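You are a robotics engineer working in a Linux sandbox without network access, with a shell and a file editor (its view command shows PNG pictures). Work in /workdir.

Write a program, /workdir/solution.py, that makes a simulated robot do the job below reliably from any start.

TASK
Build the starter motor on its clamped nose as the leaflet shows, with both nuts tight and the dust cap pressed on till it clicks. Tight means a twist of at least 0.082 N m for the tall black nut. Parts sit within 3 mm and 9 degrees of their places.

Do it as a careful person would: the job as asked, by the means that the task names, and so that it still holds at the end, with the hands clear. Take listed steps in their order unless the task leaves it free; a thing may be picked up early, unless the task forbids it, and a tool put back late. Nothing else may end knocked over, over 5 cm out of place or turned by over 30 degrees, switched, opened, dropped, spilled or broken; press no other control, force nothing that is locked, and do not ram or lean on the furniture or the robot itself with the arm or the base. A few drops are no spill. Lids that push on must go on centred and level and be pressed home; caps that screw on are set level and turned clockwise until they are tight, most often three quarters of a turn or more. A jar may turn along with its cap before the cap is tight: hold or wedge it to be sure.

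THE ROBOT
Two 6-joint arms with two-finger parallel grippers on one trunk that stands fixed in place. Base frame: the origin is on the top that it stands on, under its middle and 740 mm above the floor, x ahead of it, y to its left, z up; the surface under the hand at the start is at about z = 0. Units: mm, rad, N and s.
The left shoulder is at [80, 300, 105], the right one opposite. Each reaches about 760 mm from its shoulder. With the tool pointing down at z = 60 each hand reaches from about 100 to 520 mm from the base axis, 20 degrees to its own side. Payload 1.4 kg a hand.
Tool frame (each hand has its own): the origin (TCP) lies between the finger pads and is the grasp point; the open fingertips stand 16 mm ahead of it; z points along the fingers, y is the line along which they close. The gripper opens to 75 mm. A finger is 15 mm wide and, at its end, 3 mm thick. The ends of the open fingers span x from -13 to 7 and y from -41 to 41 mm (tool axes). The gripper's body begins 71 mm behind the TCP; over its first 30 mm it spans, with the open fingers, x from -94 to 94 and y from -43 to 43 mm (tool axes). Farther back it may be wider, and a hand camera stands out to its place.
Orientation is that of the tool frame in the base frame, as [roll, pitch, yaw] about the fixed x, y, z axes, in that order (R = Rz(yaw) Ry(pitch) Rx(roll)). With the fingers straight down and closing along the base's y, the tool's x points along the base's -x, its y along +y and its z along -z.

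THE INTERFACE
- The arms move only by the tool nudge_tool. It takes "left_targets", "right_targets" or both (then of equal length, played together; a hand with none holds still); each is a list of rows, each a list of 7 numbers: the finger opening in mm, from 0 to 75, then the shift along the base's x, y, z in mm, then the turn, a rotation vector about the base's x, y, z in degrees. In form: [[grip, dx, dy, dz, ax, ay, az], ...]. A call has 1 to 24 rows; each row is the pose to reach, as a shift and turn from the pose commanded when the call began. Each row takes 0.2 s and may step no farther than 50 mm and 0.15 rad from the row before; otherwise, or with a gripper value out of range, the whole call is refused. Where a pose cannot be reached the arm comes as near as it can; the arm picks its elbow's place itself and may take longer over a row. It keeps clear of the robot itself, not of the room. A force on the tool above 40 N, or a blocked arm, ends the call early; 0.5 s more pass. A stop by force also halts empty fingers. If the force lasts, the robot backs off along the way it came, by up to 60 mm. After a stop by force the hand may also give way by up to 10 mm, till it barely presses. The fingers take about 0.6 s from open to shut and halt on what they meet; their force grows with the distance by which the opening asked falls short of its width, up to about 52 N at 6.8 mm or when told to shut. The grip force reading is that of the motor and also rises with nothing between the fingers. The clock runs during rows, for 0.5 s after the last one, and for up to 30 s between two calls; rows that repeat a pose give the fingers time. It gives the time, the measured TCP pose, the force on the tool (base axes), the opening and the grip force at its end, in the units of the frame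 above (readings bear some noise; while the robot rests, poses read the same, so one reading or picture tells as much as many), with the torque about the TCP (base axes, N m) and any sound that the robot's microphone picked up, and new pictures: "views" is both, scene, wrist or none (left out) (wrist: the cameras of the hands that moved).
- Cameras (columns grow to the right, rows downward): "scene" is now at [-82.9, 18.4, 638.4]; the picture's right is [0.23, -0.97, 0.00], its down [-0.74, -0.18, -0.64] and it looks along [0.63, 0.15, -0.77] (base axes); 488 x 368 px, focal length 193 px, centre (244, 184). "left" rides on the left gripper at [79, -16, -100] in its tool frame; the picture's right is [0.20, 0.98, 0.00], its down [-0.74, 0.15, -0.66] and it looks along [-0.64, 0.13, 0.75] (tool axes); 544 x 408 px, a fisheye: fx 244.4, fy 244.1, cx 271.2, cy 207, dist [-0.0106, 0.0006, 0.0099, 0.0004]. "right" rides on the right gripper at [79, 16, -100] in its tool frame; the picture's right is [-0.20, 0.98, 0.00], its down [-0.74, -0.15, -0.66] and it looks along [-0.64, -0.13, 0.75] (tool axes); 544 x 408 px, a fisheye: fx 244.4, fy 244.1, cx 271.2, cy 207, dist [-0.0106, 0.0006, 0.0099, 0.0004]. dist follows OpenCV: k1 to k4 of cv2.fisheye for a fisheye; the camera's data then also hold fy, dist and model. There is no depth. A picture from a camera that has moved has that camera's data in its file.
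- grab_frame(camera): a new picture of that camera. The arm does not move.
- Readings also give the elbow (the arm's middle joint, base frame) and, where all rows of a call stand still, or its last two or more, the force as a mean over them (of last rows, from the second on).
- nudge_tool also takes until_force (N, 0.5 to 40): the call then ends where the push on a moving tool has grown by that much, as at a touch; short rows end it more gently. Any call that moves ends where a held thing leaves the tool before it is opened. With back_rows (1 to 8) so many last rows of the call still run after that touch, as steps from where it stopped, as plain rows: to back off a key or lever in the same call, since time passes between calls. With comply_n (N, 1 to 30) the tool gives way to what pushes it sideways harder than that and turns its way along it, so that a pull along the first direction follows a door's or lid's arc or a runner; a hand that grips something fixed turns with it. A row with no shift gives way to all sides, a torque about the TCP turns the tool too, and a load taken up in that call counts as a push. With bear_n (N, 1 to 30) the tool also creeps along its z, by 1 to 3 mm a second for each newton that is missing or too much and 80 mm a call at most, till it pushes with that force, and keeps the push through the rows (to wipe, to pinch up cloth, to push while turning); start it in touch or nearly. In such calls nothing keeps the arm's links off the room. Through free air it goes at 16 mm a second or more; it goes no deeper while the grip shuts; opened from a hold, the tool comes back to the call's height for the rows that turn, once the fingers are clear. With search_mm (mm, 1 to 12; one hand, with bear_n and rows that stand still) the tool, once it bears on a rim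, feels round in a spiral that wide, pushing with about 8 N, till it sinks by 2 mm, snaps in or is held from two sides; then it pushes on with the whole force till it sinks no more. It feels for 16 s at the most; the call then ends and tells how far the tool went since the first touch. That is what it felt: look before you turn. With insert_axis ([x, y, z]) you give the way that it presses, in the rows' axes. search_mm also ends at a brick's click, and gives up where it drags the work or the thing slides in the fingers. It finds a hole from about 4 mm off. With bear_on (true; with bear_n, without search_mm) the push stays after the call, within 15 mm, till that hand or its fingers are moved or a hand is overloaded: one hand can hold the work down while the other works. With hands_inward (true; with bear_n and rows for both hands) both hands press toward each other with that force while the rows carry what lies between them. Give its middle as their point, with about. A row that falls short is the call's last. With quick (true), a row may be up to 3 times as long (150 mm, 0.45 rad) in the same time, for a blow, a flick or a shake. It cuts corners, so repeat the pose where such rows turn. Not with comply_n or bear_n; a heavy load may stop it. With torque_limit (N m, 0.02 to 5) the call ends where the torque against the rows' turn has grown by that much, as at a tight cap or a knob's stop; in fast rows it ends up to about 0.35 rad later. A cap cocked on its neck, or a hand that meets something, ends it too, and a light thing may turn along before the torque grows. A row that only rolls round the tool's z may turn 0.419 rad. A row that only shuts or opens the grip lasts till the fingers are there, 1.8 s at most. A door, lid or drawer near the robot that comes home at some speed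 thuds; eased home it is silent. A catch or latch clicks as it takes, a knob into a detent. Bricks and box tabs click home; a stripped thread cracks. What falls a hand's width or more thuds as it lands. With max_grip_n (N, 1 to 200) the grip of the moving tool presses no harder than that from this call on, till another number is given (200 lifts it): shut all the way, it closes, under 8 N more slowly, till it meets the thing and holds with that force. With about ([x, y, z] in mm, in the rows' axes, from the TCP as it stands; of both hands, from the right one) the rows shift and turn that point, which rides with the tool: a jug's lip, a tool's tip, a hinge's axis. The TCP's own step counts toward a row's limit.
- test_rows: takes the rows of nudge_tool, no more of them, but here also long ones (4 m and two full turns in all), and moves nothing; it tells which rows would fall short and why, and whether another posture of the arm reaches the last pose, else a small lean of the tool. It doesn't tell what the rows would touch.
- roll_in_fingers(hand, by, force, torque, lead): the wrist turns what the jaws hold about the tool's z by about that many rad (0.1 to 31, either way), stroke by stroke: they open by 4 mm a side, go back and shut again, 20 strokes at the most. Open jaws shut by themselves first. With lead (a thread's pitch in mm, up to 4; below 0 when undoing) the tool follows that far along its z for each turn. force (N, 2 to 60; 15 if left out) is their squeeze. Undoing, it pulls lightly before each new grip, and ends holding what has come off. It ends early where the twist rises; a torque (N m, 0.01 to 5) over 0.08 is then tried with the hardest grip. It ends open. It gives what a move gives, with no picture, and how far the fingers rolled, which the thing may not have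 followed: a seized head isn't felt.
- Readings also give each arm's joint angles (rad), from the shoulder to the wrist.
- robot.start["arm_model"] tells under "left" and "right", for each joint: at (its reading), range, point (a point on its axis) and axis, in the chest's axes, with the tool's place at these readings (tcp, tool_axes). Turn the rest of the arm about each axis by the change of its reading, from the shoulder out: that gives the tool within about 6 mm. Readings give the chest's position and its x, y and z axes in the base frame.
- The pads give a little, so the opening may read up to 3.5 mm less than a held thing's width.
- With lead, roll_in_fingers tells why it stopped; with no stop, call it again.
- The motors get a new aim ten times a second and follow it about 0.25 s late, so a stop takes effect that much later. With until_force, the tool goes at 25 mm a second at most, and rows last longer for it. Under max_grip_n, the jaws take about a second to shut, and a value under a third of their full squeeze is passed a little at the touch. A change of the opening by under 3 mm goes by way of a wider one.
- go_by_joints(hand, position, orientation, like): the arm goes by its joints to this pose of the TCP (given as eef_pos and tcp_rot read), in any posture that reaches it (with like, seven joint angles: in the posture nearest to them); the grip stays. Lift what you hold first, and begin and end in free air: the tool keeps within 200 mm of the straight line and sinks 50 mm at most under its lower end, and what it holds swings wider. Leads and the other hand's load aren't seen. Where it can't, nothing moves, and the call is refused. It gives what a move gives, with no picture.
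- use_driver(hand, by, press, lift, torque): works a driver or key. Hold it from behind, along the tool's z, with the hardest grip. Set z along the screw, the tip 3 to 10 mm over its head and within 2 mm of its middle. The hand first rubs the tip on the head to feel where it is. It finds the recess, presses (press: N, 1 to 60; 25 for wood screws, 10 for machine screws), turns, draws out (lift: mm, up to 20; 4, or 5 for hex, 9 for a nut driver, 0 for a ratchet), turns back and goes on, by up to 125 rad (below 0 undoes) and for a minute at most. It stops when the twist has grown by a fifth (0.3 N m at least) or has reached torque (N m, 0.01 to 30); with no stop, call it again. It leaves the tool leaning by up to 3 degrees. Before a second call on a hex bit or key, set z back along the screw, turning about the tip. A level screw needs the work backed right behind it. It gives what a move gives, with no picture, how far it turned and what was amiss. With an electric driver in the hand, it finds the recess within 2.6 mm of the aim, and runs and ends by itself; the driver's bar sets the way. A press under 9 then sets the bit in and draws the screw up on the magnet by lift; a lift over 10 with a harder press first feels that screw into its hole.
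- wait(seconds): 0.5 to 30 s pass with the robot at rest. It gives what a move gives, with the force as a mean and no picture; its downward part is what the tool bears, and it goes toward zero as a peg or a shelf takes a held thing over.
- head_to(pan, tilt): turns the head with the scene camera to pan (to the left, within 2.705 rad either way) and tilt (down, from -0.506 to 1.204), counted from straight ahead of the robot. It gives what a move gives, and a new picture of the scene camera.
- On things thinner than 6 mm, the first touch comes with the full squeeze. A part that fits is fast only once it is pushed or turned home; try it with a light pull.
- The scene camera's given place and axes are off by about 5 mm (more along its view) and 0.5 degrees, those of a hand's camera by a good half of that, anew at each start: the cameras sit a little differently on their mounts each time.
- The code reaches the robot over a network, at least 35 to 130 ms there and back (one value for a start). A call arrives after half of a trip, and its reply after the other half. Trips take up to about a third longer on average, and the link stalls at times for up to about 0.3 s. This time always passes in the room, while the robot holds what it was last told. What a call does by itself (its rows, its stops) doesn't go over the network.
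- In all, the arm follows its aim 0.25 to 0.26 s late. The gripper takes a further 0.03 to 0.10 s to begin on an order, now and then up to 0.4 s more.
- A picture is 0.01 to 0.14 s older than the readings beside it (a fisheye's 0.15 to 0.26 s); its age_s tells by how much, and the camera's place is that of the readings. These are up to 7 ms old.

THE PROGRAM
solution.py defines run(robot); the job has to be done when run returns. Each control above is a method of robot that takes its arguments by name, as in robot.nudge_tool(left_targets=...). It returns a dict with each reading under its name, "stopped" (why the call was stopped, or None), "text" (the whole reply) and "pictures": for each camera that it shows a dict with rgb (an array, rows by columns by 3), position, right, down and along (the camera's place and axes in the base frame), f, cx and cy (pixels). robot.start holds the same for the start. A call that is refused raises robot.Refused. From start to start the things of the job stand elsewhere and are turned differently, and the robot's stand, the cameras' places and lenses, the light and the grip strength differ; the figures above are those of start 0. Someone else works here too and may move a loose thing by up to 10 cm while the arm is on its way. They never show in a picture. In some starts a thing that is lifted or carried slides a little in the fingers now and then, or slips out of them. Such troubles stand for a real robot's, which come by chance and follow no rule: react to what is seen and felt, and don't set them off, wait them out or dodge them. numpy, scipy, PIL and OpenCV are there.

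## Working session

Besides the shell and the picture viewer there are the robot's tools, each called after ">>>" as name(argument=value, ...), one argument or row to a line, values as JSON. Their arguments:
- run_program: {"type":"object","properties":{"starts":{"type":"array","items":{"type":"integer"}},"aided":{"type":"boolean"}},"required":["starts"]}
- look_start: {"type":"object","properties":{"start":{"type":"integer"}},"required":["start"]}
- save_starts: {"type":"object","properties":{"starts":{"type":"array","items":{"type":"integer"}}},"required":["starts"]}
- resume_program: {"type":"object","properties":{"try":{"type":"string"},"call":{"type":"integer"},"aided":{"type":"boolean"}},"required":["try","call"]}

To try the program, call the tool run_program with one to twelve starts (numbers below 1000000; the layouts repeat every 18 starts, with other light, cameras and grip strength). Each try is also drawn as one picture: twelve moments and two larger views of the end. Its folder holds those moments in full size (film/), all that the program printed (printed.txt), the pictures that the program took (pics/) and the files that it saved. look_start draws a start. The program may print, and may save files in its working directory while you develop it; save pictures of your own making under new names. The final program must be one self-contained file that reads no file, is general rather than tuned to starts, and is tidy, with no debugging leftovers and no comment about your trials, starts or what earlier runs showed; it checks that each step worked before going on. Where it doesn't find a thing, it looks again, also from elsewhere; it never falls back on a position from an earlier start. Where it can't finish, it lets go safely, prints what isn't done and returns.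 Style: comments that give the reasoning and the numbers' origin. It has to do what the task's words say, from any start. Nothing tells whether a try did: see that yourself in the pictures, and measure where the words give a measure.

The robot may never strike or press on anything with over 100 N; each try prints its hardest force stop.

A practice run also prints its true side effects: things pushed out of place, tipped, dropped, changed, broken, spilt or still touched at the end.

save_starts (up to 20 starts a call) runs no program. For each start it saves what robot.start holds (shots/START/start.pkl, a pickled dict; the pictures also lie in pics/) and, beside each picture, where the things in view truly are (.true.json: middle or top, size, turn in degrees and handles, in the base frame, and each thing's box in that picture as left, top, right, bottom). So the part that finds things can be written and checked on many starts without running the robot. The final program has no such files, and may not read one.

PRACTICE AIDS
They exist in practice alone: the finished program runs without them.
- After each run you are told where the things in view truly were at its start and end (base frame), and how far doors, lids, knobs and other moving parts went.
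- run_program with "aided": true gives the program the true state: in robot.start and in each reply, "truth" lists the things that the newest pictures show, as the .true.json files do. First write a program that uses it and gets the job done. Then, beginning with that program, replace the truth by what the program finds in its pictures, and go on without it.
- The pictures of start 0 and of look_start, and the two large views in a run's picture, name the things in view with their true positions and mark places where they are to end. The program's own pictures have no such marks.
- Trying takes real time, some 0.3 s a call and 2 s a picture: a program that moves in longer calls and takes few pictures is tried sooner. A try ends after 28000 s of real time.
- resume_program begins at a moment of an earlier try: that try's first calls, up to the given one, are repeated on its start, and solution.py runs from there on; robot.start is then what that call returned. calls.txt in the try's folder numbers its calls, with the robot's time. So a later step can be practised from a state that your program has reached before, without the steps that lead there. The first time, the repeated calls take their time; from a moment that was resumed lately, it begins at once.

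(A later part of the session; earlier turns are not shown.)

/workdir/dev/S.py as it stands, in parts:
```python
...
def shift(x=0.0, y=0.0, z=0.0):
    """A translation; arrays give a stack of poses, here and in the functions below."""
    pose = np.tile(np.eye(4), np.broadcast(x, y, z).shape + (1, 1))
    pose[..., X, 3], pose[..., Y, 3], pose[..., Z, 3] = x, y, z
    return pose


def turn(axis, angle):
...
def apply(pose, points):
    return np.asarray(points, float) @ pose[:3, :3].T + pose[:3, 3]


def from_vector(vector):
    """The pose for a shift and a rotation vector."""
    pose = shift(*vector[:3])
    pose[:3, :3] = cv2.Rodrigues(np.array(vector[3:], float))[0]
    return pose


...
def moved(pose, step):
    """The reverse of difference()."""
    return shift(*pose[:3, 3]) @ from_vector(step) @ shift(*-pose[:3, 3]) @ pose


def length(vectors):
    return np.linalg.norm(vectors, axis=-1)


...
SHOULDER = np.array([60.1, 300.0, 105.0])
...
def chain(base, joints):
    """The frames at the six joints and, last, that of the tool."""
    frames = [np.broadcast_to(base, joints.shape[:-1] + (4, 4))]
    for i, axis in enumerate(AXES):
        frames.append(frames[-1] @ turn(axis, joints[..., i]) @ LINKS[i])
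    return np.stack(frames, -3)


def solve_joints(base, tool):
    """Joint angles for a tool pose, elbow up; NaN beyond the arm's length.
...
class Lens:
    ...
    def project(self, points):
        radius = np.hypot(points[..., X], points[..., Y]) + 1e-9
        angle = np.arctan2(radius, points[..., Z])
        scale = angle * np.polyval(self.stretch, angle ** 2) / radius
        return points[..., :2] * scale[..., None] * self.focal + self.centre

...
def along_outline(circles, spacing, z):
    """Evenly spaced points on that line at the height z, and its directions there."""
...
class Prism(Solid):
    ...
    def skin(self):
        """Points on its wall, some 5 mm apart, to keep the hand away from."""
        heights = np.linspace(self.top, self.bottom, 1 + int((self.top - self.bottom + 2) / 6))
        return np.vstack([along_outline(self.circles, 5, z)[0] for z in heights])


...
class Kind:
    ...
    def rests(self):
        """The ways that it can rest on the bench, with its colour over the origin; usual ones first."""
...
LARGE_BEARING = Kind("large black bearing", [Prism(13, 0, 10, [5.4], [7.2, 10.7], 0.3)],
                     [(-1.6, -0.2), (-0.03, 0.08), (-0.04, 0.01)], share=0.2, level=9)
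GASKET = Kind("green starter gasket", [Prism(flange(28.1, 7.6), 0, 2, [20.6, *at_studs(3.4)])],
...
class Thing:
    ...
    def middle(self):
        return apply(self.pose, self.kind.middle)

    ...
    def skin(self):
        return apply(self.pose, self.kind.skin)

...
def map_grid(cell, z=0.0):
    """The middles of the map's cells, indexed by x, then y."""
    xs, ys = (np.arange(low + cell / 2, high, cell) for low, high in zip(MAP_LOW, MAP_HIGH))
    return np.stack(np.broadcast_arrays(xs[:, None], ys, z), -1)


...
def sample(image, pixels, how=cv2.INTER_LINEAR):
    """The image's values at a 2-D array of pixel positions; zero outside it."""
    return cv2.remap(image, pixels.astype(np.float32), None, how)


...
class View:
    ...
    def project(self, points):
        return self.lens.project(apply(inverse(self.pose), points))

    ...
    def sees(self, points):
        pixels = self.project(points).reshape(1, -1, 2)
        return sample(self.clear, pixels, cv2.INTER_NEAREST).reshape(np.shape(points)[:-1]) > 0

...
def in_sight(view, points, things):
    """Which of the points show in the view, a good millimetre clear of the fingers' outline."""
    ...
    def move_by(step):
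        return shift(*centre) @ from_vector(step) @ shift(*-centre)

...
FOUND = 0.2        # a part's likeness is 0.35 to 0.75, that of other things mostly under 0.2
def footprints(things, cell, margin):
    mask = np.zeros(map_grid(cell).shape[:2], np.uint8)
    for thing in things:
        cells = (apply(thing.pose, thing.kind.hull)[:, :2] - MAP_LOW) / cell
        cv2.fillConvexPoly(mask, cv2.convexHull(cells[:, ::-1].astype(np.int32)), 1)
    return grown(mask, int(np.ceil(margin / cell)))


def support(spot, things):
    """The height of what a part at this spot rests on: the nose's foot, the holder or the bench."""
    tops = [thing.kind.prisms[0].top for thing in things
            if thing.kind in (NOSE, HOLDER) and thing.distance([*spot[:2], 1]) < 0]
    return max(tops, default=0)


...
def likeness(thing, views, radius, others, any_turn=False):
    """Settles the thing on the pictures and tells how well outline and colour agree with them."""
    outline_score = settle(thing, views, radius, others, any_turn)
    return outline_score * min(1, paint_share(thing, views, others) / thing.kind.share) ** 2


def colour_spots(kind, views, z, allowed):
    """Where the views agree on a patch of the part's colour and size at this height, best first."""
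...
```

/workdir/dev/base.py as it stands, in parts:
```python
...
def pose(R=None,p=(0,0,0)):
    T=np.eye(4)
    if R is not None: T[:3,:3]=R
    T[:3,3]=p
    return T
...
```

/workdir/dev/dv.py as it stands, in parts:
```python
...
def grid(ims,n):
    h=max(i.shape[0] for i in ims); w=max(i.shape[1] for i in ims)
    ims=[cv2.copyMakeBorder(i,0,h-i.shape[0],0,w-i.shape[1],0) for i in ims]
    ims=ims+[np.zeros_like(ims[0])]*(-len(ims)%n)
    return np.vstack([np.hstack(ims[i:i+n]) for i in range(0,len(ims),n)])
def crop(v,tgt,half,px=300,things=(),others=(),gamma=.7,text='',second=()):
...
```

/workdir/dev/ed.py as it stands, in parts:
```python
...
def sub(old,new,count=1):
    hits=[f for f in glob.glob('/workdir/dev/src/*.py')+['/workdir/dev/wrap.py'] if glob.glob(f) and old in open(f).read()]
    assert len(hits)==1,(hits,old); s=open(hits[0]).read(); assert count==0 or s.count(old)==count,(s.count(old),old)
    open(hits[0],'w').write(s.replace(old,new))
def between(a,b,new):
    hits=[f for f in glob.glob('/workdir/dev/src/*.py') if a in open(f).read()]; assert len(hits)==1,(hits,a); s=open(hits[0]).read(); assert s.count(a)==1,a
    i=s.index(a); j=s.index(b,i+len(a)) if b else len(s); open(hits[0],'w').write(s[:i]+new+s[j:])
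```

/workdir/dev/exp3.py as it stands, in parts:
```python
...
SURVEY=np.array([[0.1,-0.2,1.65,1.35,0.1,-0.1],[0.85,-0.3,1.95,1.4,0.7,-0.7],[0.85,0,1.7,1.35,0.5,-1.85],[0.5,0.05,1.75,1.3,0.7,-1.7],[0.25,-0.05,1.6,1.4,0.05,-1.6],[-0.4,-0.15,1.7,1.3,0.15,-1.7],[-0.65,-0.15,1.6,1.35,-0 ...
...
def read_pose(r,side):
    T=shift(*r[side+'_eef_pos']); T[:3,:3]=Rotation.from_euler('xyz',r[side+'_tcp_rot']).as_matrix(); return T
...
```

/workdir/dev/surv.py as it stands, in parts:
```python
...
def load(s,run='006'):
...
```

```bash
cd /workdir/dev; cat src/e_fit.py src/f_find.py; cat build.py ed.py surv.py dv.py
```

```text
# ---------------------------------------------------------------------------------------------
# Fitting outlines to pictures
# ---------------------------------------------------------------------------------------------
def unhidden(points, eye, solids, pose):
    """Which of the points the eye sees past some solids."""
    points, eye = apply(inverse(pose), points), apply(inverse(pose), eye)
    sight = unit(points - eye)
    seen = np.ones(len(points), bool)
    for solid in solids:
        middle, size = (solid.low + solid.high) / 2, length(solid.high - solid.low) / 2
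        near = np.flatnonzero(seen & ((sight @ (middle - eye)) ** 2 > length(middle - eye) ** 2 - size ** 2))
        if len(near):
            seen[near] = ~solid.hides(points[near], eye)
    return seen


def in_sight(view, points, things):
    """Which of the points show in the view, a good millimetre clear of the fingers' outline."""
    pixels = view.project(points)
    seen = (length(pixels - view.lens.centre) < view.rgb.shape[1] / 2 - 8) & (
        abs(pixels[:, Y] - len(view.rgb) / 2) < len(view.rgb) / 2 - 4)
    for side in (-1.2, 1.2):
        seen[seen] = unhidden(points[seen], view.eye, view.hand, view.tool @ shift(0.6, side, 0.6))
    for thing in things:
        seen[seen] = unhidden(points[seen], view.eye, thing.kind.prisms, thing.pose)
    return seen


def visible_edges(view, things, others):
    points, directions = [], []
    for thing in things:
        for prism in thing.kind.prisms:
            at, along = prism.edges(apply(inverse(thing.pose), view.eye))
            points.append(apply(thing.pose, at))
            directions.append(along @ thing.pose[:3, :3].T)
    points, directions = np.vstack(points), np.vstack(directions)
    seen = in_sight(view, points, [*things, *others])
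    return points[seen], directions[seen]


def picture_normals(view, points, directions):
    pixels = view.project(points)
    return pixels, unit(view.project(points + 0.01 * directions) - pixels)[..., ::-1] * (1, -1)


def scan(things, views, shifts, others=()):
    """How well the things' outlines lie on edges (1 at best) for each of these shifts."""
    total, count = np.zeros(len(shifts)), 10
    for view in views:
        points, directions = visible_edges(view, things, others)
        every = 1 + len(points) // 400
        points, directions = points[::every], directions[::every]
        if len(points):
            across, down = picture_normals(view, points, directions)[1].T
            field = sample(np.float32(view.edges), view.project(points + shifts[:, None]))
            total += (field[..., 0] @ (across ** 2 - down ** 2) + field[..., 1] @ (2 * across * down)) / 100
            count += len(points)
    return total / count


def disc(radius, step):
    """A square grid of level shifts within a radius, the nearest first."""
    line = step * np.arange(-int(radius / step), int(radius / step) + 1)
    shifts = np.array(block(line, line, [0.0]))
    return shifts[np.argsort(length(shifts), kind="stable")][:np.sum(length(shifts) <= radius + 1e-6)]


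def nearest_edges(image, pixels, normals, window):
    """How far along each normal the most likely edge lies, and its contrast."""
    steps = np.arange(-window - 1, window + 1.01, 0.5)
    profiles = sample(image, pixels[:, None] + normals[:, None] * steps[:, None], cv2.INTER_CUBIC)
    slopes = length(profiles[:, 2:] - profiles[:, :-2])
    before, here, after = slopes[:, :-2], slopes[:, 1:-1], slopes[:, 2:]
    merit = np.sqrt(here) * (here >= before) * (here >= after) * np.exp(-(steps[2:-2] / window) ** 2)
    best = np.arange(len(pixels)), merit.argmax(1)
    fraction = (before - after)[best] / ((before + after - 2 * here)[best] - 1e-6) / 4
    return steps[2:-2][best[1]] + fraction.clip(-0.5, 0.5), here[best] * (merit[best] > 0)


def fit(things, views, centre, freedom, others=(), start=(0, 0, 0), windows=(3, 2.5, 2, 1.5, 1.5)):
    """The rigid move that lays the things' outlines on the pictures' edges.

    The columns of freedom are the shifts and turns about the centre that count as one sigma.
    The search begins at the shift start."""
    def move_by(step):
        return shift(*centre) @ from_vector(step) @ shift(*-centre)

    step = np.r_[start, 0, 0, 0]
    begun = [Thing(thing.kind, move_by(step) @ thing.pose) for thing in things]
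    outlines = [(view, np.float32(view.rgb), *visible_edges(view, begun, others)) for view in views]
    for window in windows:
        rows = [np.zeros((0, 8))]
        move = move_by(step) @ shift(*-np.array(start))
        for view, image, points, directions in outlines:
            if len(points):
                points = apply(move, points)
                pixels, normals = picture_normals(view, points, directions @ move[:3, :3].T)
                by_shift = ((view.project(points[:, None] + 0.01 * np.eye(3)) - pixels[:, None])
                            @ normals[..., None])[..., 0] / 0.01
                slopes = np.c_[by_shift, np.cross(points - centre - step[:3], by_shift)]
                offsets, contrast = nearest_edges(image, pixels, normals, window)
                rows.append(np.c_[slopes, offsets + slopes @ step, contrast])
        rows = np.vstack(rows)
        slopes, offsets, contrast = rows[:, :6], rows[:, 6], rows[:, 7]
        for _ in range(3):
            misses = (offsets - slopes @ step) / (0.4 * window)
            weights = contrast / np.hypot(contrast, 15) / (1 + misses ** 2)
            system = slopes @ freedom * weights[:, None]
            step = freedom @ np.linalg.solve(system.T @ system + np.eye(freedom.shape[1]),
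                                             system.T @ (offsets * weights))
    return move_by(step)


def settle(thing, views, radius, others=(), any_turn=False, rise=0.0):
    """Finds a thing that rests on the bench near where it is thought to be; gives its score."""
    nearest = min(length(view.eye - thing.middle) for view in views)
    shifts = disc(radius, nearest / 220)
    upright = tilt_of(thing.pose) < 0.1
    period = 2 * np.pi / max(1, thing.kind.symmetry if upright else 1)
    turnable = thing.kind.symmetry or not upright
    count = int(np.ceil(period * thing.kind.size * 50 / nearest + 2)) if any_turn and turnable else 1
    best = (-np.inf,)
    for angle in np.arange(count) * period / count:
        trial = Thing(thing.kind, shift(*thing.middle) @ turn(Z, angle) @ shift(*-thing.middle) @ thing.pose)
        scores = scan([trial], views, shifts, others)
        if scores.max() > best[0]:
            best = scores.max(), shift(*shifts[scores.argmax()]) @ trial.pose
    thing.pose = best[1]
    for _ in range(2):
        freedom = np.diag([3, 3, rise, 0, 0, 0.3 * bool(turnable)])
        thing.pose = fit([thing], views, thing.middle, freedom, others, windows=(2.5, 2, 1.5)) @ thing.pose
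    return scan([thing], views, shifts[:1], others)[0]


# ---------------------------------------------------------------------------------------------
# Finding the parts, and whatever else stands on the bench
# ---------------------------------------------------------------------------------------------
FOUND = 0.2        # a part's likeness is 0.35 to 0.75, that of other things mostly under 0.2


def footprints(things, cell, margin):
    mask = np.zeros(map_grid(cell).shape[:2], np.uint8)
    for thing in things:
        cells = (apply(thing.pose, thing.kind.hull)[:, :2] - MAP_LOW) / cell
        cv2.fillConvexPoly(mask, cv2.convexHull(cells[:, ::-1].astype(np.int32)), 1)
    return grown(mask, int(np.ceil(margin / cell)))


def support(spot, things):
    """The height of what a part at this spot rests on: the nose's foot, the holder or the bench."""
    tops = [thing.kind.prisms[0].top for thing in things
            if thing.kind in (NOSE, HOLDER) and thing.distance([*spot[:2], 1]) < 0]
    return max(tops, default=0)


def paint_share(thing, views, others):
    kind = thing.kind
    inner = apply(thing.pose, 0.75 * kind.skin[::1 + len(kind.skin) // 150] + 0.25 * kind.mark)
    shown = [kind.painted(sample(np.float32(view.tones), view.project(inner)[None]))
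             [0, in_sight(view, inner, others)] for view in views]
    shown = np.concatenate(shown)
    return shown.sum() / (len(shown) + 1)


def likeness(thing, views, radius, others, any_turn=False):
    """Settles the thing on the pictures and tells how well outline and colour agree with them."""
    outline_score = settle(thing, views, radius, others, any_turn)
    return outline_score * min(1, paint_share(thing, views, others) / thing.kind.share) ** 2


def colour_spots(kind, views, z, allowed):
    """Where the views agree on a patch of the part's colour and size at this height, best first."""
    cell = 2 if kind.radius < 15 else 6
    votes, weights = 0, 0.05
    for view in views:
        pixels, grain = view.ground_pixels(cell, z)
        weight = sample(view.clear, pixels, cv2.INTER_NEAREST) / grain ** 2
        votes = votes + weight * sample(np.float32(kind.painted(view.tones)), pixels)
        weights = weights + weight
    radius = np.sqrt(ConvexHull(kind.hull[:, :2]).volume / np.pi) / cell
    line = np.arange(-int(1.6 * radius), int(1.6 * radius) + 1)
    out = np.hypot(line, line[:, None]) / radius
    inside, around = out <= 1, (out > 1.15) & (out < 1.6)
    patch = cv2.filter2D(votes / weights, -1, inside / inside.sum() - around / around.sum()) * allowed
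    peaks = np.argwhere((patch == cv2.dilate(patch, np.uint8(inside))) & (patch > 0.25 * kind.share))
    return MAP_LOW + (peaks[np.argsort(-patch[tuple(peaks.T)])] + 0.5) * cell


def find(kind, count, views, known, near=(0, 0), within=np.inf):
    """Up to so many parts of a kind that aren't among the known things, the likeliest first."""
    cell = 2 if kind.radius < 15 else 6
    taken = footprints([thing for thing in known if thing.kind.paint and thing.kind not in (NOSE, HOLDER)], cell, 2)
    allowed = ~taken & (length(map_grid(cell)[..., :2] - near[:2]) < within)
    trials = []
    for rest in kind.rests():
        for spot in colour_spots(kind, views, apply(rest, kind.mark)[Z], allowed)[:count + 4]:
            thing = Thing(kind, shift(*spot, support(spot, known)) @ rest)
            others = [other for other in known if length(other.middle - thing.middle) < 3 * other.kind.size]
            probes = thing.skin[::1 + len(kind.skin) // 12]
            nearest = sorted(views, key=lambda view: length(view.eye - thing.middle))
            clear = list(itertools.islice((view for view in nearest
                                           if in_sight(view, probes, others).mean() > 0.7), 4))
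            if clear:
                trials.append((likeness(thing, clear, 2 + kind.size / 6, others, any_turn=True), thing))
        if sum(score > 1.5 * FOUND for score, _ in trials) >= count:
            break
    found = []
    for score, thing in sorted(trials, key=lambda trial: -trial[0]):
        if score > FOUND and all(other.distance(thing.middle) > 0 for other in found + known if other.kind.paint):
            found.append(thing)
    return found[:count]


def clutter(views, known):
    """Points on whatever else stands on the bench, such as the leaflets and the other kit.

    Space is free where views see the bench through it. The wooden racks are low, so above them
    wood counts as bench. Beyond the bench's edge nothing stands."""
    cell = 6
    low = [np.float32(view.bench) for view in views]
    high = [np.float32(view.bench | grown(HOLDER.painted(view.tones), 2)) for view in views]
    points, filled = [], None
    for z in (0, 5, 10, 20, *range(30, 300, 15)):
        free, seen = 0, 0.3
        for view, bench in zip(views, low if z < 10 else high):
            pixels, grain = view.ground_pixels(cell, z)
            free = free + sample(bench, pixels) / grain
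            seen = seen + sample(view.clear, pixels, cv2.INTER_NEAREST) / grain
        if filled is None:
            top = np.zeros(free.shape, np.uint8)
            cv2.fillConvexPoly(top, cv2.convexHull(np.argwhere(grown(free > 0.5 * seen, -2))[:, ::-1]), 1)
            filled = grown(top, -1) & ~footprints(known, cell, 5)
        filled &= free < 0.12 * seen
        points.append(map_grid(cell, z)[filled & ~grown(filled, -1)])
    return np.vstack(points[1:])


"""usage: build.py [final | devfile.py [KEY=VALUE ...]]"""
import sys,glob,os
D=os.path.dirname(os.path.abspath(__file__))
def source(): return ''.join(open(f).read() for f in sorted(glob.glob(D+'/src/*.py'))).rstrip()+'\n'
if __name__=='__main__':
    s=source(); open(D+'/S.py','w').write(s)
    if len(sys.argv)>1:
        if sys.argv[1]!='final':
            s+='\n\nOPT=dict(%s)\n'%','.join(sys.argv[2:])+open(D+'/'+sys.argv[1]).read()
        open(D+'/../solution.py','w').write(s)
import glob
def sub(old,new,count=1):
    hits=[f for f in glob.glob('/workdir/dev/src/*.py')+['/workdir/dev/wrap.py'] if glob.glob(f) and old in open(f).read()]
    assert len(hits)==1,(hits,old); s=open(hits[0]).read(); assert count==0 or s.count(old)==count,(s.count(old),old)
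    open(hits[0],'w').write(s.replace(old,new))
def between(a,b,new):
    hits=[f for f in glob.glob('/workdir/dev/src/*.py') if a in open(f).read()]; assert len(hits)==1,(hits,a); s=open(hits[0]).read(); assert s.count(a)==1,a
    i=s.index(a); j=s.index(b,i+len(a)) if b else len(s); open(hits[0],'w').write(s[:i]+new+s[j:])
import build; open('S.py','w').write(build.source())
from S import *
import S, pickle, time, sys
np.set_printoptions(suppress=True,linewidth=200,precision=2)
def read_pose(r,side):
    T=shift(*r[side+'_eef_pos']); T[:3,:3]=Rotation.from_euler('xyz',r[side+'_tcp_rot']).as_matrix(); return T
def load(s,run='006'):
    L=pickle.load(open(f'../runs/{run}_start{s}/log.pkl','rb')); st=L[0]
    M={x:ArmModel(x,inverse(read_pose(st,x))@camera_pose(st['pictures'][x])) for x in('left','right')}
    V=[View(st['pictures'][x],M[x],75) for x in M]+[View(r['pictures'][r['side']],M[r['side']],75) for r in L[1:-1]]
    tr={(t['name'],*t['centre']):t for r in L for t in r.get('truth',[])}
    for m in M.values():
        m.tint=bench_tint([v for v in V if v.model is m])
    for v in V: v.find_bench(v.model.tint)
    return M,V,list(tr.values())
def stats(V,cell=1.5,search=4):
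    pairs,rays=match_textures(V,cell,search); poses=np.array([v.pose for v in V])[pairs]
    s=np.einsum("nkij,nkj->nki", poses[..., :3, :3], rays); s*=-poses[...,2,3:]/s[...,2:]; g=poses[...,:2,3]+s[...,:2]; e=length(g[:,0]-g[:,1])
    return len(e),np.median(e).round(2),(e<1).mean().round(2),np.bincount(pairs[e<1].ravel(),minlength=len(V))
if __name__=='__main__':
    for s in map(int,sys.argv[1:]):
        t=time.time(); M,V,tr=load(s); t1=time.time()
        calibrate(V,[(3,60,5),(3,24,3),(1.5,9,1),(1.5,4,.6)]); t2=time.time()
        print(s,round(t1-t,1),round(t2-t1,1),*stats(V))
        for m in M.values(): print('   ',m.errors[:6]*1000,m.errors[6:9],m.errors[9:11]*1000,m.errors[12:15],m.errors[15:18]*1000,length(m.doubt)[12:15])
        pickle.dump((M,V,tr),open(f'../tmp/S{s}.pkl','wb'))
from surv import *
KINDS=[v for v in vars(S).values() if isinstance(v,Kind)]; BY={k.name:k for k in KINDS}
def grid(ims,n):
    h=max(i.shape[0] for i in ims); w=max(i.shape[1] for i in ims)
    ims=[cv2.copyMakeBorder(i,0,h-i.shape[0],0,w-i.shape[1],0) for i in ims]
    ims=ims+[np.zeros_like(ims[0])]*(-len(ims)%n)
    return np.vstack([np.hstack(ims[i:i+n]) for i in range(0,len(ims),n)])
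def crop(v,tgt,half,px=300,things=(),others=(),gamma=.7,text='',second=()):
    d=np.asarray(tgt,float)-v.eye; D=length(d); z=d/D; x=unit(np.cross(z,[0,0,1.])); y=np.cross(z,x)
    a=(np.arange(px)-(px-1)/2)*2*half/px
    o=sample(v.rgb,v.project(np.asarray(tgt)+a[None,:,None]*x+a[:,None,None]*y),cv2.INTER_CUBIC)
    o=np.ascontiguousarray((255*(o[...,::-1]/255.)**gamma).astype(np.uint8))
    for A,B,c in((things,[*others,*second],(0,255,0)),(second,[*others,*things],(255,0,255))):
      if A:
        Q=visible_edges(v,A,B)[0]-v.eye
        for q in np.stack([Q@x,Q@y],-1)/(Q@z)[...,None]*D*px/2/half+(px-1)/2: cv2.circle(o,tuple((q*8).astype(int).tolist()),5,c,-1,cv2.LINE_8,3)
    cv2.putText(o,text,(2,12),0,.42,(0,255,255),1)
    return o
def truth_thing(t):
    k=BY[t['name']]
    if t['tilt']>45: return None
    return Thing(k,shift(*t['centre'][:2],t['foot_top_z'][0])@turn(Z,t['yaw']*DEG))
```

```bash
cd /workdir/dev; cat t.py gt.py exp3.py; ls ../tmp | head -60 | tr '\n' ' '
```

```text
from dv import *
ORDER=[(HOLDER,1),(CAN,1),(ARMATURE,1),(GASKET,1),(PLATE,1),(COVER,1),(CAP,1),(RED_WASHER,1),(SMALL_BEARING,1),(BRUSH,4),(NUT,2),(LARGE_BEARING,1),(WASHER,2)]
LK=S.likeness; rec=[]
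def lk(t,*a,**k):
    s=LK(t,*a,**k); rec.append((s,t)); return s
S.likeness=lk
for s in map(int,sys.argv[1:]):
    M,V,tr=pickle.load(open(f'../tmp/S{s}.pkl','rb')); A,T=pickle.load(open(f'../tmp/G{s}.pkl','rb')); t0=time.time(); rec.clear()
    known=find(NOSE,1,V,[])
    for k,n in ORDER: known+=find(k,n,V,known,known[0].middle,560)
    T=[(t['name'],apply(A,t['centre'])) for t in tr]+[('nose',T[-1][1][:3,3])]
    true=lambda t:any(n==t.kind.name and length((c-t.middle)[:2])<4 for n,c in T)
    t1=time.time(); P=clutter(V,known)
    print(s,len(known),round(t1-t0),round(time.time()-t1),len(P),*[k.name.split()[0][:3]+'%d/%d'%(100*min([c for c,t in rec if t.kind is k and t in known],default=0),100*max([c for c,t in rec if t.kind is k and not true(t)],default=0)) for k in [NOSE]+[k for k,_ in ORDER]],[(t.kind.name,t.middle.round(),tilt_of(t.pose).round(1)) for t in known if not true(t) or tilt_of(t.pose)>.1])
    im=np.zeros((432,720,3),np.uint8)
    for Q,c in ((P,(1,1,1)),(np.vstack([t.skin for t in known]),(0,1,0))):
        for p in Q[np.argsort(Q[:,2])]: cv2.circle(im,tuple(((MAP_HIGH-p[:2])/2).astype(int)[::-1].tolist()),1,(np.array(c)*min(255,50+2*p[2])).tolist(),-1)
    cv2.imwrite(f'../tmp/m{s}.png',im)
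from dv import *
def best_views(V,t,n=5):
    vs=[v for v in V if v.sees(apply(t.pose,t.kind.skin)).mean()>.8]
    return sorted(vs,key=lambda v:length(v.eye-t.middle))[:n]
for s in map(int,sys.argv[1:]):
    M,V,tr=pickle.load(open(f'../tmp/S{s}.pkl','rb'))
    for v in V: v.edges=edge_field(v.rgb)
    T=[truth_thing(t) for t in tr if t['name'] in BY and t['tilt']<45]
    c=([t for t in tr if t['name']=='armature holder']+[dict(centre=[378,185])])[0]['centre']; T.append(Thing(NOSE,shift(c[0]-30,c[1]-155)@turn(Z,np.pi/2)))
    a=[];b=[]
    for t in T:
        if t.kind in(CAP,GASKET,HOLDER,COVER):
            u=Thing(t.kind,t.pose); settle(u,best_views(V,t,4),30); a.append(u.middle@(1,1j,0)); b.append(t.middle@(1,1j,0))
    a=np.array(a);b=np.array(b); ang=np.angle(np.vdot(b-b.mean(),a-a.mean())); d=a.mean()-b.mean()*np.exp(1j*ang); A=shift(d.real,d.imag)@turn(Z,ang)
    o=[]
    for t in T:
        t.pose=A@t.pose; m=t.middle; vs=best_views(V,t); sc=settle(t,vs,2); o.append(f'{t.kind.name.split()[-1][:3]}:{sc:.2f}/{len(vs)}/{length(vs[0].eye-m):.0f}')
    print(s,len(T),abs(a-b*np.exp(1j*ang)-d).max().round(1),*o)
    pickle.dump((M,V,tr),open(f'../tmp/S{s}.pkl','wb')); pickle.dump((A,[(t.kind.name,t.pose) for t in T]),open(f'../tmp/G{s}.pkl','wb'))
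import pickle
SURVEY=np.array([[0.1,-0.2,1.65,1.35,0.1,-0.1],[0.85,-0.3,1.95,1.4,0.7,-0.7],[0.85,0,1.7,1.35,0.5,-1.85],[0.5,0.05,1.75,1.3,0.7,-1.7],[0.25,-0.05,1.6,1.4,0.05,-1.6],[-0.4,-0.15,1.7,1.3,0.15,-1.7],[-0.65,-0.15,1.6,1.35,-0.05,-1.7],[-0.95,-0.35,1.95,1.15,0.25,-1.6],[-0.8,-0.5,2.15,0.65,0.75,-1.0],[-0.95,0.2,1.3,1.4,-0.1,1.65],[-0.85,-0.3,2.05,1.4,-0.65,1.7],[-0.25,-0.05,1.45,1.35,-0.05,1.4],[-0.1,-0.2,1.95,1.4,-0.6,1.4]])
PARK=np.array([0.3,-0.75,1.75,1.3,0,0])
def read_pose(r,side):
    T=shift(*r[side+'_eef_pos']); T[:3,:3]=Rotation.from_euler('xyz',r[side+'_tcp_rot']).as_matrix(); return T
def run(robot):
    LOG=[dict(robot.start)]; cmd={s:read_pose(robot.start,s) for s in('left','right')}
    def go(side,q,pic):
        sg=1 if side=='left' else -1; B=shift(*SHOULDER*(1,sg,1)); q=q*[sg,1,1,1,sg,sg]; q0=solve_joints(B,cmd[side])
        for n in range(1,90):
            Ts=chain(B,q0+(q-q0)*np.linspace(0,1,n+1)[:,None])[:,6]; d=difference(Ts[1:],Ts[:-1])
            if length(d[:,:3]).max()<40 and length(d[:,3:]).max()<.14: break
        Ts=list(Ts[1:])+[Ts[-1]]*2
        while Ts:
            a,Ts=np.array(Ts[:24]),Ts[24:]; d=difference(a,cmd[side]); d[:,3:]/=DEG
            r=robot.nudge_tool(**{side+'_targets':[[75]+x for x in d.tolist()]}); cmd[side]=a[-1]
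            if r['stopped'] or 'reach' in r['text']: print(side,q,r['text'][:200]); cmd[side]=read_pose(r,side)
        if pic:
            p=dict(robot.grab_frame(camera=side)); p['side']=side; p['r']=dict(r); LOG.append(p)
    go('right',PARK,0)
    for side in('left','right'):
        for q in SURVEY: go(side,q,1)
        go(side,PARK,0)
    LOG.append(dict(robot.head_to(pan=0,tilt=.9)))
    pickle.dump(LOG,open('log.pkl','wb'))
C0.pkl C11.pkl C3.pkl C7.pkl G0.pkl G1.pkl G10.pkl G11.pkl G2.pkl G3.pkl G4.pkl G5.pkl G6.pkl G7.pkl G8.pkl G9.pkl S0.pkl S1.pkl S10.pkl S11.pkl S2.pkl S3.pkl S4.pkl S5.pkl S6.pkl S7.pkl S8.pkl S9.pkl W0.pkl W11.pkl W3.pkl W7.pkl a.png b.png m0.png m1.png m10.png m11.png m2.png m3.png m4.png m5.png m6.png m7.png m8.png m9.png o1 o2 off.pkl 
```

View /workdir/start0/pics/000_scene.png

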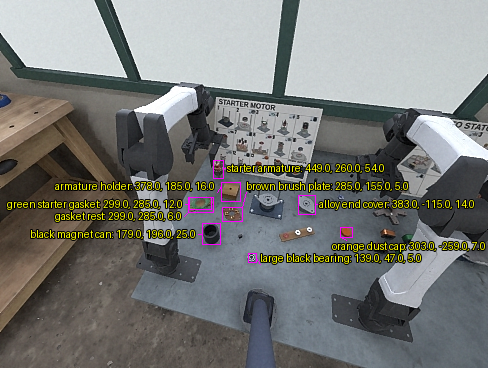

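```bash
cd /workdir/dev; export OMP_NUM_THREADS=1; cp t.py t_find.py; cat > t.py <<'E'
from dv import *
ims=[]
for s in (0,1,3,7,9,11):
    M,V,tr=pickle.load(open(f'../tmp/S{s}.pkl','rb')); A,T=pickle.load(open(f'../tmp/G{s}.pkl','rb'))
    t=[Thing(BY[n],p) for n,p in T if n=='large black bearing'][0]
    vs=sorted([v for v in V if v.sees(t.skin).mean()>.8],key=lambda v:length(v.eye-t.middle))
    ims.append(crop(vs[0],t.middle,25,150))
    for r in(6.2,9,12):
        P=apply(t.pose,along_outline([(0,0,r)],2,10)[0]); print(s,r,np.median(np.vstack([sample(np.float32(v.tones),v.project(P)[None])[0] for v in vs[:3]]),0).round(3)*100,end=' ')
    print()
    if s==9:
        for v in sorted(V,key=lambda v:length(v.eye-(408,39,0)))[:6]: 
            ims.insert(0,crop(v,apply(A,(408,39,15)),70,150))
cv2.imwrite('../tmp/a.png',grid(ims,6))
E
rm ../tmp/a.png; python t.py
```

```text
0 6.2 [-5.7  2.4 -1.3] 0 9 [-53.9   0.3  -2.3] 0 12 [ 4.5  1.6 -1.1] 
1 6.2 [-16.8   4.5  -1.3] 1 9 [-54.4   4.1  -2.7] 1 12 [-3.7  3.6 -0.8] 
3 6.2 [ 4.5  4.2 -0.5] 3 9 [-21.    3.4  -1. ] 3 12 [14.9  3.6 -0.3] 
7 6.2 [-10.1   4.5  -0.6] 7 9 [-40.8   1.4  -2.2] 7 12 [ 1.3  3.2 -0.5] 
9 6.2 [-29.6   2.7  -1.6] 9 9 [-34.1   2.1  -1.7] 9 12 [-13.5   2.3  -0.9] 
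11 6.2 [10.3  7.  -1.1] 11 9 [-26.7   6.   -2. ] 11 12 [15.8  5.5 -0.8] 
```

View /workdir/tmp/a.png

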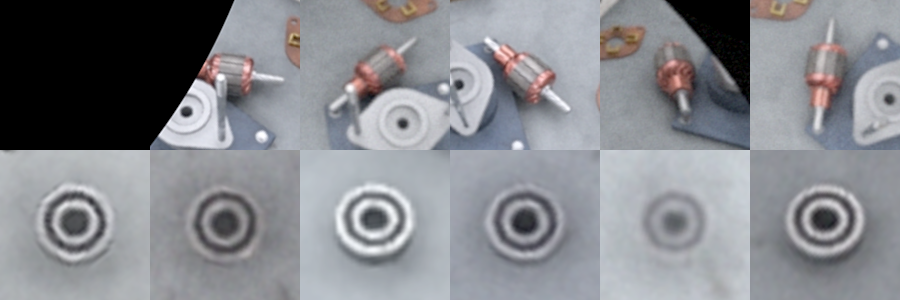

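```bash
cd /workdir/dev; export OMP_NUM_THREADS=1; cat > t.py <<'E'
from dv import *
for s in range(12):
    M,V,tr=pickle.load(open(f'../tmp/S{s}.pkl','rb')); A,T=pickle.load(open(f'../tmp/G{s}.pkl','rb'))
    T=[Thing(BY[n],p) for n,p in T]; k=LARGE_BEARING; t=[t for t in T if t.kind is k]
    if not t: continue
    t=t[0]; allowed=~footprints([u for u in T if u is not t],2,2)&(length(map_grid(2)[...,:2]-T[-1].middle[:2])<560); o=[]
    for p in ([(-1.6,-.2),(-.03,.08),(-.04,.01)],[(-1.2,-.15),(0,.08),(-.035,-.008)],[(-1.2,.5),(0.005,.09),(-.035,-.004)],[(-1.2,.5),(0.015,.09),(-.035,0)],[(-1.2,.5),(0.0,.09),(-.035,-.007)]):
        k.paint=p; c=colour_spots(k,V,9,allowed); i=np.flatnonzero(length(c-t.middle[:2])<6); o.append((int(i[0]),length(c[i[0]]-t.middle[:2]).round(1).item()) if len(i) else -1)
    print(s,*o)
E
python t.py
```

```text
0 (3, 5.4) (0, 2.8) (0, 1.0) (0, 1.0) (0, 1.0)
1 (1, 3.9) (1, 1.4) (0, 0.6) (0, 0.6) (0, 0.6)
2 -1 (13, 1.7) (0, 0.4) (0, 0.4) (0, 0.4)
3 -1 (10, 1.3) (0, 1.0) (0, 1.0) (0, 1.3)
4 (4, 4.5) (0, 0.1) (0, 0.1) (0, 0.1) (0, 0.1)
5 (5, 3.5) (1, 2.0) (0, 1.1) (7, 3.0) (0, 1.1)
6 -1 (19, 2.7) (0, 0.9) (0, 0.9) (0, 0.9)
7 (22, 4.8) (2, 1.5) (0, 1.5) (0, 0.9) (0, 1.5)
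8 (1, 4.2) (0, 1.4) (0, 1.4) (0, 1.5) (0, 1.5)
9 (10, 5.8) (0, 0.3) (0, 0.3) (0, 0.3) (0, 0.3)
10 -1 (13, 2.0) (0, 0.4) (0, 0.4) (0, 0.4)
11 (20, 5.2) (7, 1.9) (0, 0.8) (0, 0.8) (0, 0.8)
```

```bash
cd /workdir/dev; export OMP_NUM_THREADS=1; python - <<'E'
from ed import *
sub("[(-1.6, -0.2), (-0.03, 0.08), (-0.04, 0.01)], share=0.2, level=9)","[(-1.4, 0.5), (0.005, 0.09), (-0.035, -0.004)], share=0.45, level=9)")
sub("""        trial = Thing(thing.kind, shift(*thing.middle) @ turn(Z, angle) @ shift(*-thing.middle) @ thing.pose)
""","""        trial = Thing(thing.kind, about(apply(thing.pose, thing.kind.mark), turn(Z, angle)) @ thing.pose)
""")
sub('''def length(vectors):''','''def about(point, move):
    """The same move with its turn taken about a point."""
    return shift(*point) @ move @ shift(*-point)


def length(vectors):''')
sub("return shift(*pose[:3, 3]) @ from_vector(step) @ shift(*-pose[:3, 3]) @ pose","return about(pose[:3, 3], from_vector(step)) @ pose")
sub('''    def move_by(step):
        return shift(*centre) @ from_vector(step) @ shift(*-centre)
''','''    def move_by(step):
        return about(centre, from_vector(step))
''')
between("    trials = []\n    for rest in kind.rests():","def clutter",'''    found = {}
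    for rest in kind.rests():
        for spot in colour_spots(kind, views, apply(rest, kind.mark)[Z], allowed)[:count + 5]:
            thing = Thing(kind, shift(*spot, support(spot, known)) @ rest)
            others = [other for other in known if length(other.middle - thing.middle) < 3 * other.kind.size]
            probes = thing.skin[::1 + len(kind.skin) // 12]
            nearest = sorted(views, key=lambda view: length(view.eye - thing.middle))
            clear = list(itertools.islice((view for view in nearest
                                           if in_sight(view, probes, others).mean() > 0.7), 4))
            score = likeness(thing, clear, 2 + kind.size / 6, others, any_turn=True) if clear else 0
            rivals = [other for other in found if length(other.middle - thing.middle) < 1.3 * kind.size]
            if score > max([FOUND] + [found[other] for other in rivals]):
                found = {thing: score, **{other: found[other] for other in found if other not in rivals}}
            if sum(score > CERTAIN for score in found.values()) >= count:
                return sorted(found, key=found.get)[-count:]
    return sorted(found, key=found.get)[-count:]


''')
sub("that aren't among the known things, the likeliest first.","that aren't among the known things.")
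sub("FOUND = 0.2        # a part's likeness is 0.35 to 0.75, that of other things mostly under 0.2","FOUND, CERTAIN = 0.2, 0.35      # a part's likeness is 0.35 to 0.75, that of other things under 0.25")
E
python t_find.py 0 1 2 3 4 5 > ../tmp/o1 & sleep 2; python t_find.py 6 7 8 9 10 11 > ../tmp/o2; wait; cat ../tmp/o1 ../tmp/o2
```

```text
0 19 14 2 14049 nos50/0 arm65/0 bla64/0 sta41/0 gre63/0 bro66/0 all47/0 ora77/0 red47/0 sma31/2 car38/0 tal42/0 lar55/0 ste75/6 []
1 19 12 2 15452 nos47/0 arm60/60 bla52/0 sta40/0 gre58/0 bro57/0 all42/0 ora73/0 red49/0 sma42/0 car45/0 tal41/0 lar57/0 ste69/0 [('armature holder', array([277., 180.,  16.]), np.float64(0.0))]
2 19 15 2 18577 nos51/0 arm58/0 bla66/0 sta42/0 gre63/0 bro56/0 all41/0 ora71/0 red50/0 sma27/1 car41/0 tal44/0 lar46/0 ste68/15 []
3 19 12 2 15662 nos50/0 arm65/0 bla63/0 sta38/0 gre62/0 bro64/0 all41/0 ora75/0 red44/0 sma21/5 car46/0 tal44/0 lar41/0 ste71/0 []
4 19 13 2 16338 nos46/0 arm60/0 bla62/0 sta40/0 gre65/0 bro59/0 all39/0 ora72/0 red46/0 sma36/0 car44/0 tal44/0 lar50/0 ste75/0 []
5 19 13 2 16148 nos47/0 arm63/0 bla64/0 sta40/0 gre61/0 bro65/0 all41/0 ora71/0 red47/0 sma28/13 car35/0 tal40/0 lar61/0 ste67/6 []
6 19 14 2 15696 nos46/0 arm58/58 bla64/0 sta44/0 gre61/0 bro58/0 all44/0 ora70/0 red45/0 sma34/4 car43/0 tal40/0 lar48/0 ste67/13 [('armature holder', array([377., 179.,  16.]), np.float64(0.0))]
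7 18 13 2 16172 nos50/0 arm63/0 bla59/0 sta42/0 gre63/0 bro54/0 all42/0 ora73/0 red54/0 sma0/3 car45/0 tal40/0 lar52/0 ste73/0 []
8 19 22 2 20719 nos48/0 arm63/0 bla56/0 sta41/0 gre53/0 bro58/0 all41/0 ora73/0 red44/0 sma30/3 car45/0 tal40/0 lar46/0 ste64/0 []
9 18 16 2 16597 nos44/0 arm56/56 bla62/0 sta0/1 gre60/0 bro56/0 all46/0 ora73/0 red41/0 sma31/4 car41/0 tal46/0 lar44/0 ste73/0 [('armature holder', array([371., 185.,  16.]), np.float64(0.0))]
10 19 12 2 16629 nos47/0 arm63/0 bla56/0 sta39/0 gre58/0 bro65/0 all40/0 ora73/0 red39/0 sma25/0 car43/0 tal42/0 lar38/0 ste71/0 []
11 19 12 2 16620 nos49/0 arm59/59 bla66/0 sta45/0 gre62/0 bro60/0 all42/0 ora76/0 red50/0 sma35/0 car37/0 tal43/0 lar47/0 ste68/0 [('armature holder', array([377., 188.,  16.]), np.float64(0.0))]
```

```bash
cd /workdir/dev; export OMP_NUM_THREADS=1; cat > t.py <<'E'
from dv import *
exec(open('exp3.py').read().split('def read_pose')[0])
for s in (0,3,5):
    L=pickle.load(open(f'../runs/006_start{s}/log.pkl','rb'))
    for side in('left','right'):
        sg=1 if side=='left' else -1; B=shift(*SHOULDER*(1,sg,1))
        Q=np.array([solve_joints(B,read_pose(r['r'],side)) for r in L[1:-1] if r['side']==side]); C=SURVEY*[sg,1,1,1,sg,sg]
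        D=(Q-C)*1000; print(s,side,D.mean(0),D.std(0), (chain(B,Q)[:,6,:3,3]-chain(B,C)[:,6,:3,3]).mean(0))
print(L[3]['r']['text'])
E
python t.py; grep -h -i -m3 "stopped\|force" ../runs/00[1-5]*/printed.txt | cut -c1-260 | head -12
```

```text
0 left [-0.62  2.79 -3.06  1.51 -0.87 -0.08] [4.09 5.41 4.41 5.58 6.97 6.47] [ 0.28  0.07 -0.26]
0 right [-1.47 -0.61 -0.11 -0.42 -1.09 -1.71] [3.34 4.37 5.65 5.18 5.23 5.72] [-0.03  0.04 -0.14]
3 left [ 0.01  0.69  2.49 -2.83  0.45  2.05] [4.68 5.63 6.58 7.22 5.2  8.97] [ 0.46  0.13 -1.1 ]
3 right [ 2.67 -3.94  6.26 -2.69  1.11  0.27] [6.6  6.   6.3  5.58 6.04 8.99] [-1.33  0.53 -0.93]
5 left [ 1.47 -1.6   1.75 -0.72  0.85  2.74] [6.26 3.04 5.76 7.84 6.12 6.38] [ 0.03  0.1  -0.37]
5 right [-0.01  0.45 -0.28  0.53 -0.42 -0.51] [ 3.25  7.66 10.82  9.    6.56  5.91] [ 0.26 -0.02 -0.34]
t: 10.4
left_eef_pos: [346.5, 447.1, 197.3]
left_tcp_rot: [3.087, -0.51, -0.455]
left_wrist_force: [-1.6, -0.4, -1.9]
left_mean force: [-1.99, -1.58, -2.37]
left_wrist_torque: [-0.06, -0.02, -0.06]
left_finger_gap: 74.9
left_grasp_force: 0.0
left_joint angles: [-0.848, -0.002, 0.0, 1.712, 1.344, 1.066, 1.845]
left_elbow: [73.2, 315.2, 368.9]
right_eef_pos: [215.3, -345.2, 289.0]
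right_tcp_rot: [-3.136, 0.838, 2.855]
right_wrist_force: [-0.7, -1.0, 0.2]
right_mean force: [-0.36, -1.65, 1.15]
right_wrist_torque: [0.01, 0.02, 0.09]
right_finger_gap: 74.9
right_grasp_force: 0.2
right_joint angles: [-0.271, -0.75, 0.0, 1.744, 1.309, 1.587, 0.01]
right_elbow: [-94.0, -257.0, 298.0]
left joints allow a turn about the tool's z of: [4.189, -0.175]
chest position: [-0.0, 0.1, 105.0]
chest axes: [[1.0, 0.0, 0.0], [0.0, 1.0, 0.0], [0.0, 0.0, 1.0]]
head pan, tilt: [0.098, 1.031]
left_wrist_force: [-5.3, 0.3, -4.5]
left_grasp_force: 0.1
right_wrist_force: [0.0, 0.3, -1.1]
left_wrist_force: [0.8, -1.3, 1.3]
left_grasp_force: 0.1
right_wrist_force: [-0.3, -0.7, -0.5]
left_wrist_force: [0.6, 0.6, 2.5]
left_grasp_force: 0.0
right_wrist_force: [0.4, 0.0, -0.5]
l stopped in row 4 (right hand): the arm was blocked; the commanded pose is now the measured one []
until stopped in row 10 (right hand): the force on the tool changed by as much as was asked; the commanded pose now lies on the row's line, as far along as the tool got []
left_wrist_force: [-0.1, -0.5, 0.5]
```

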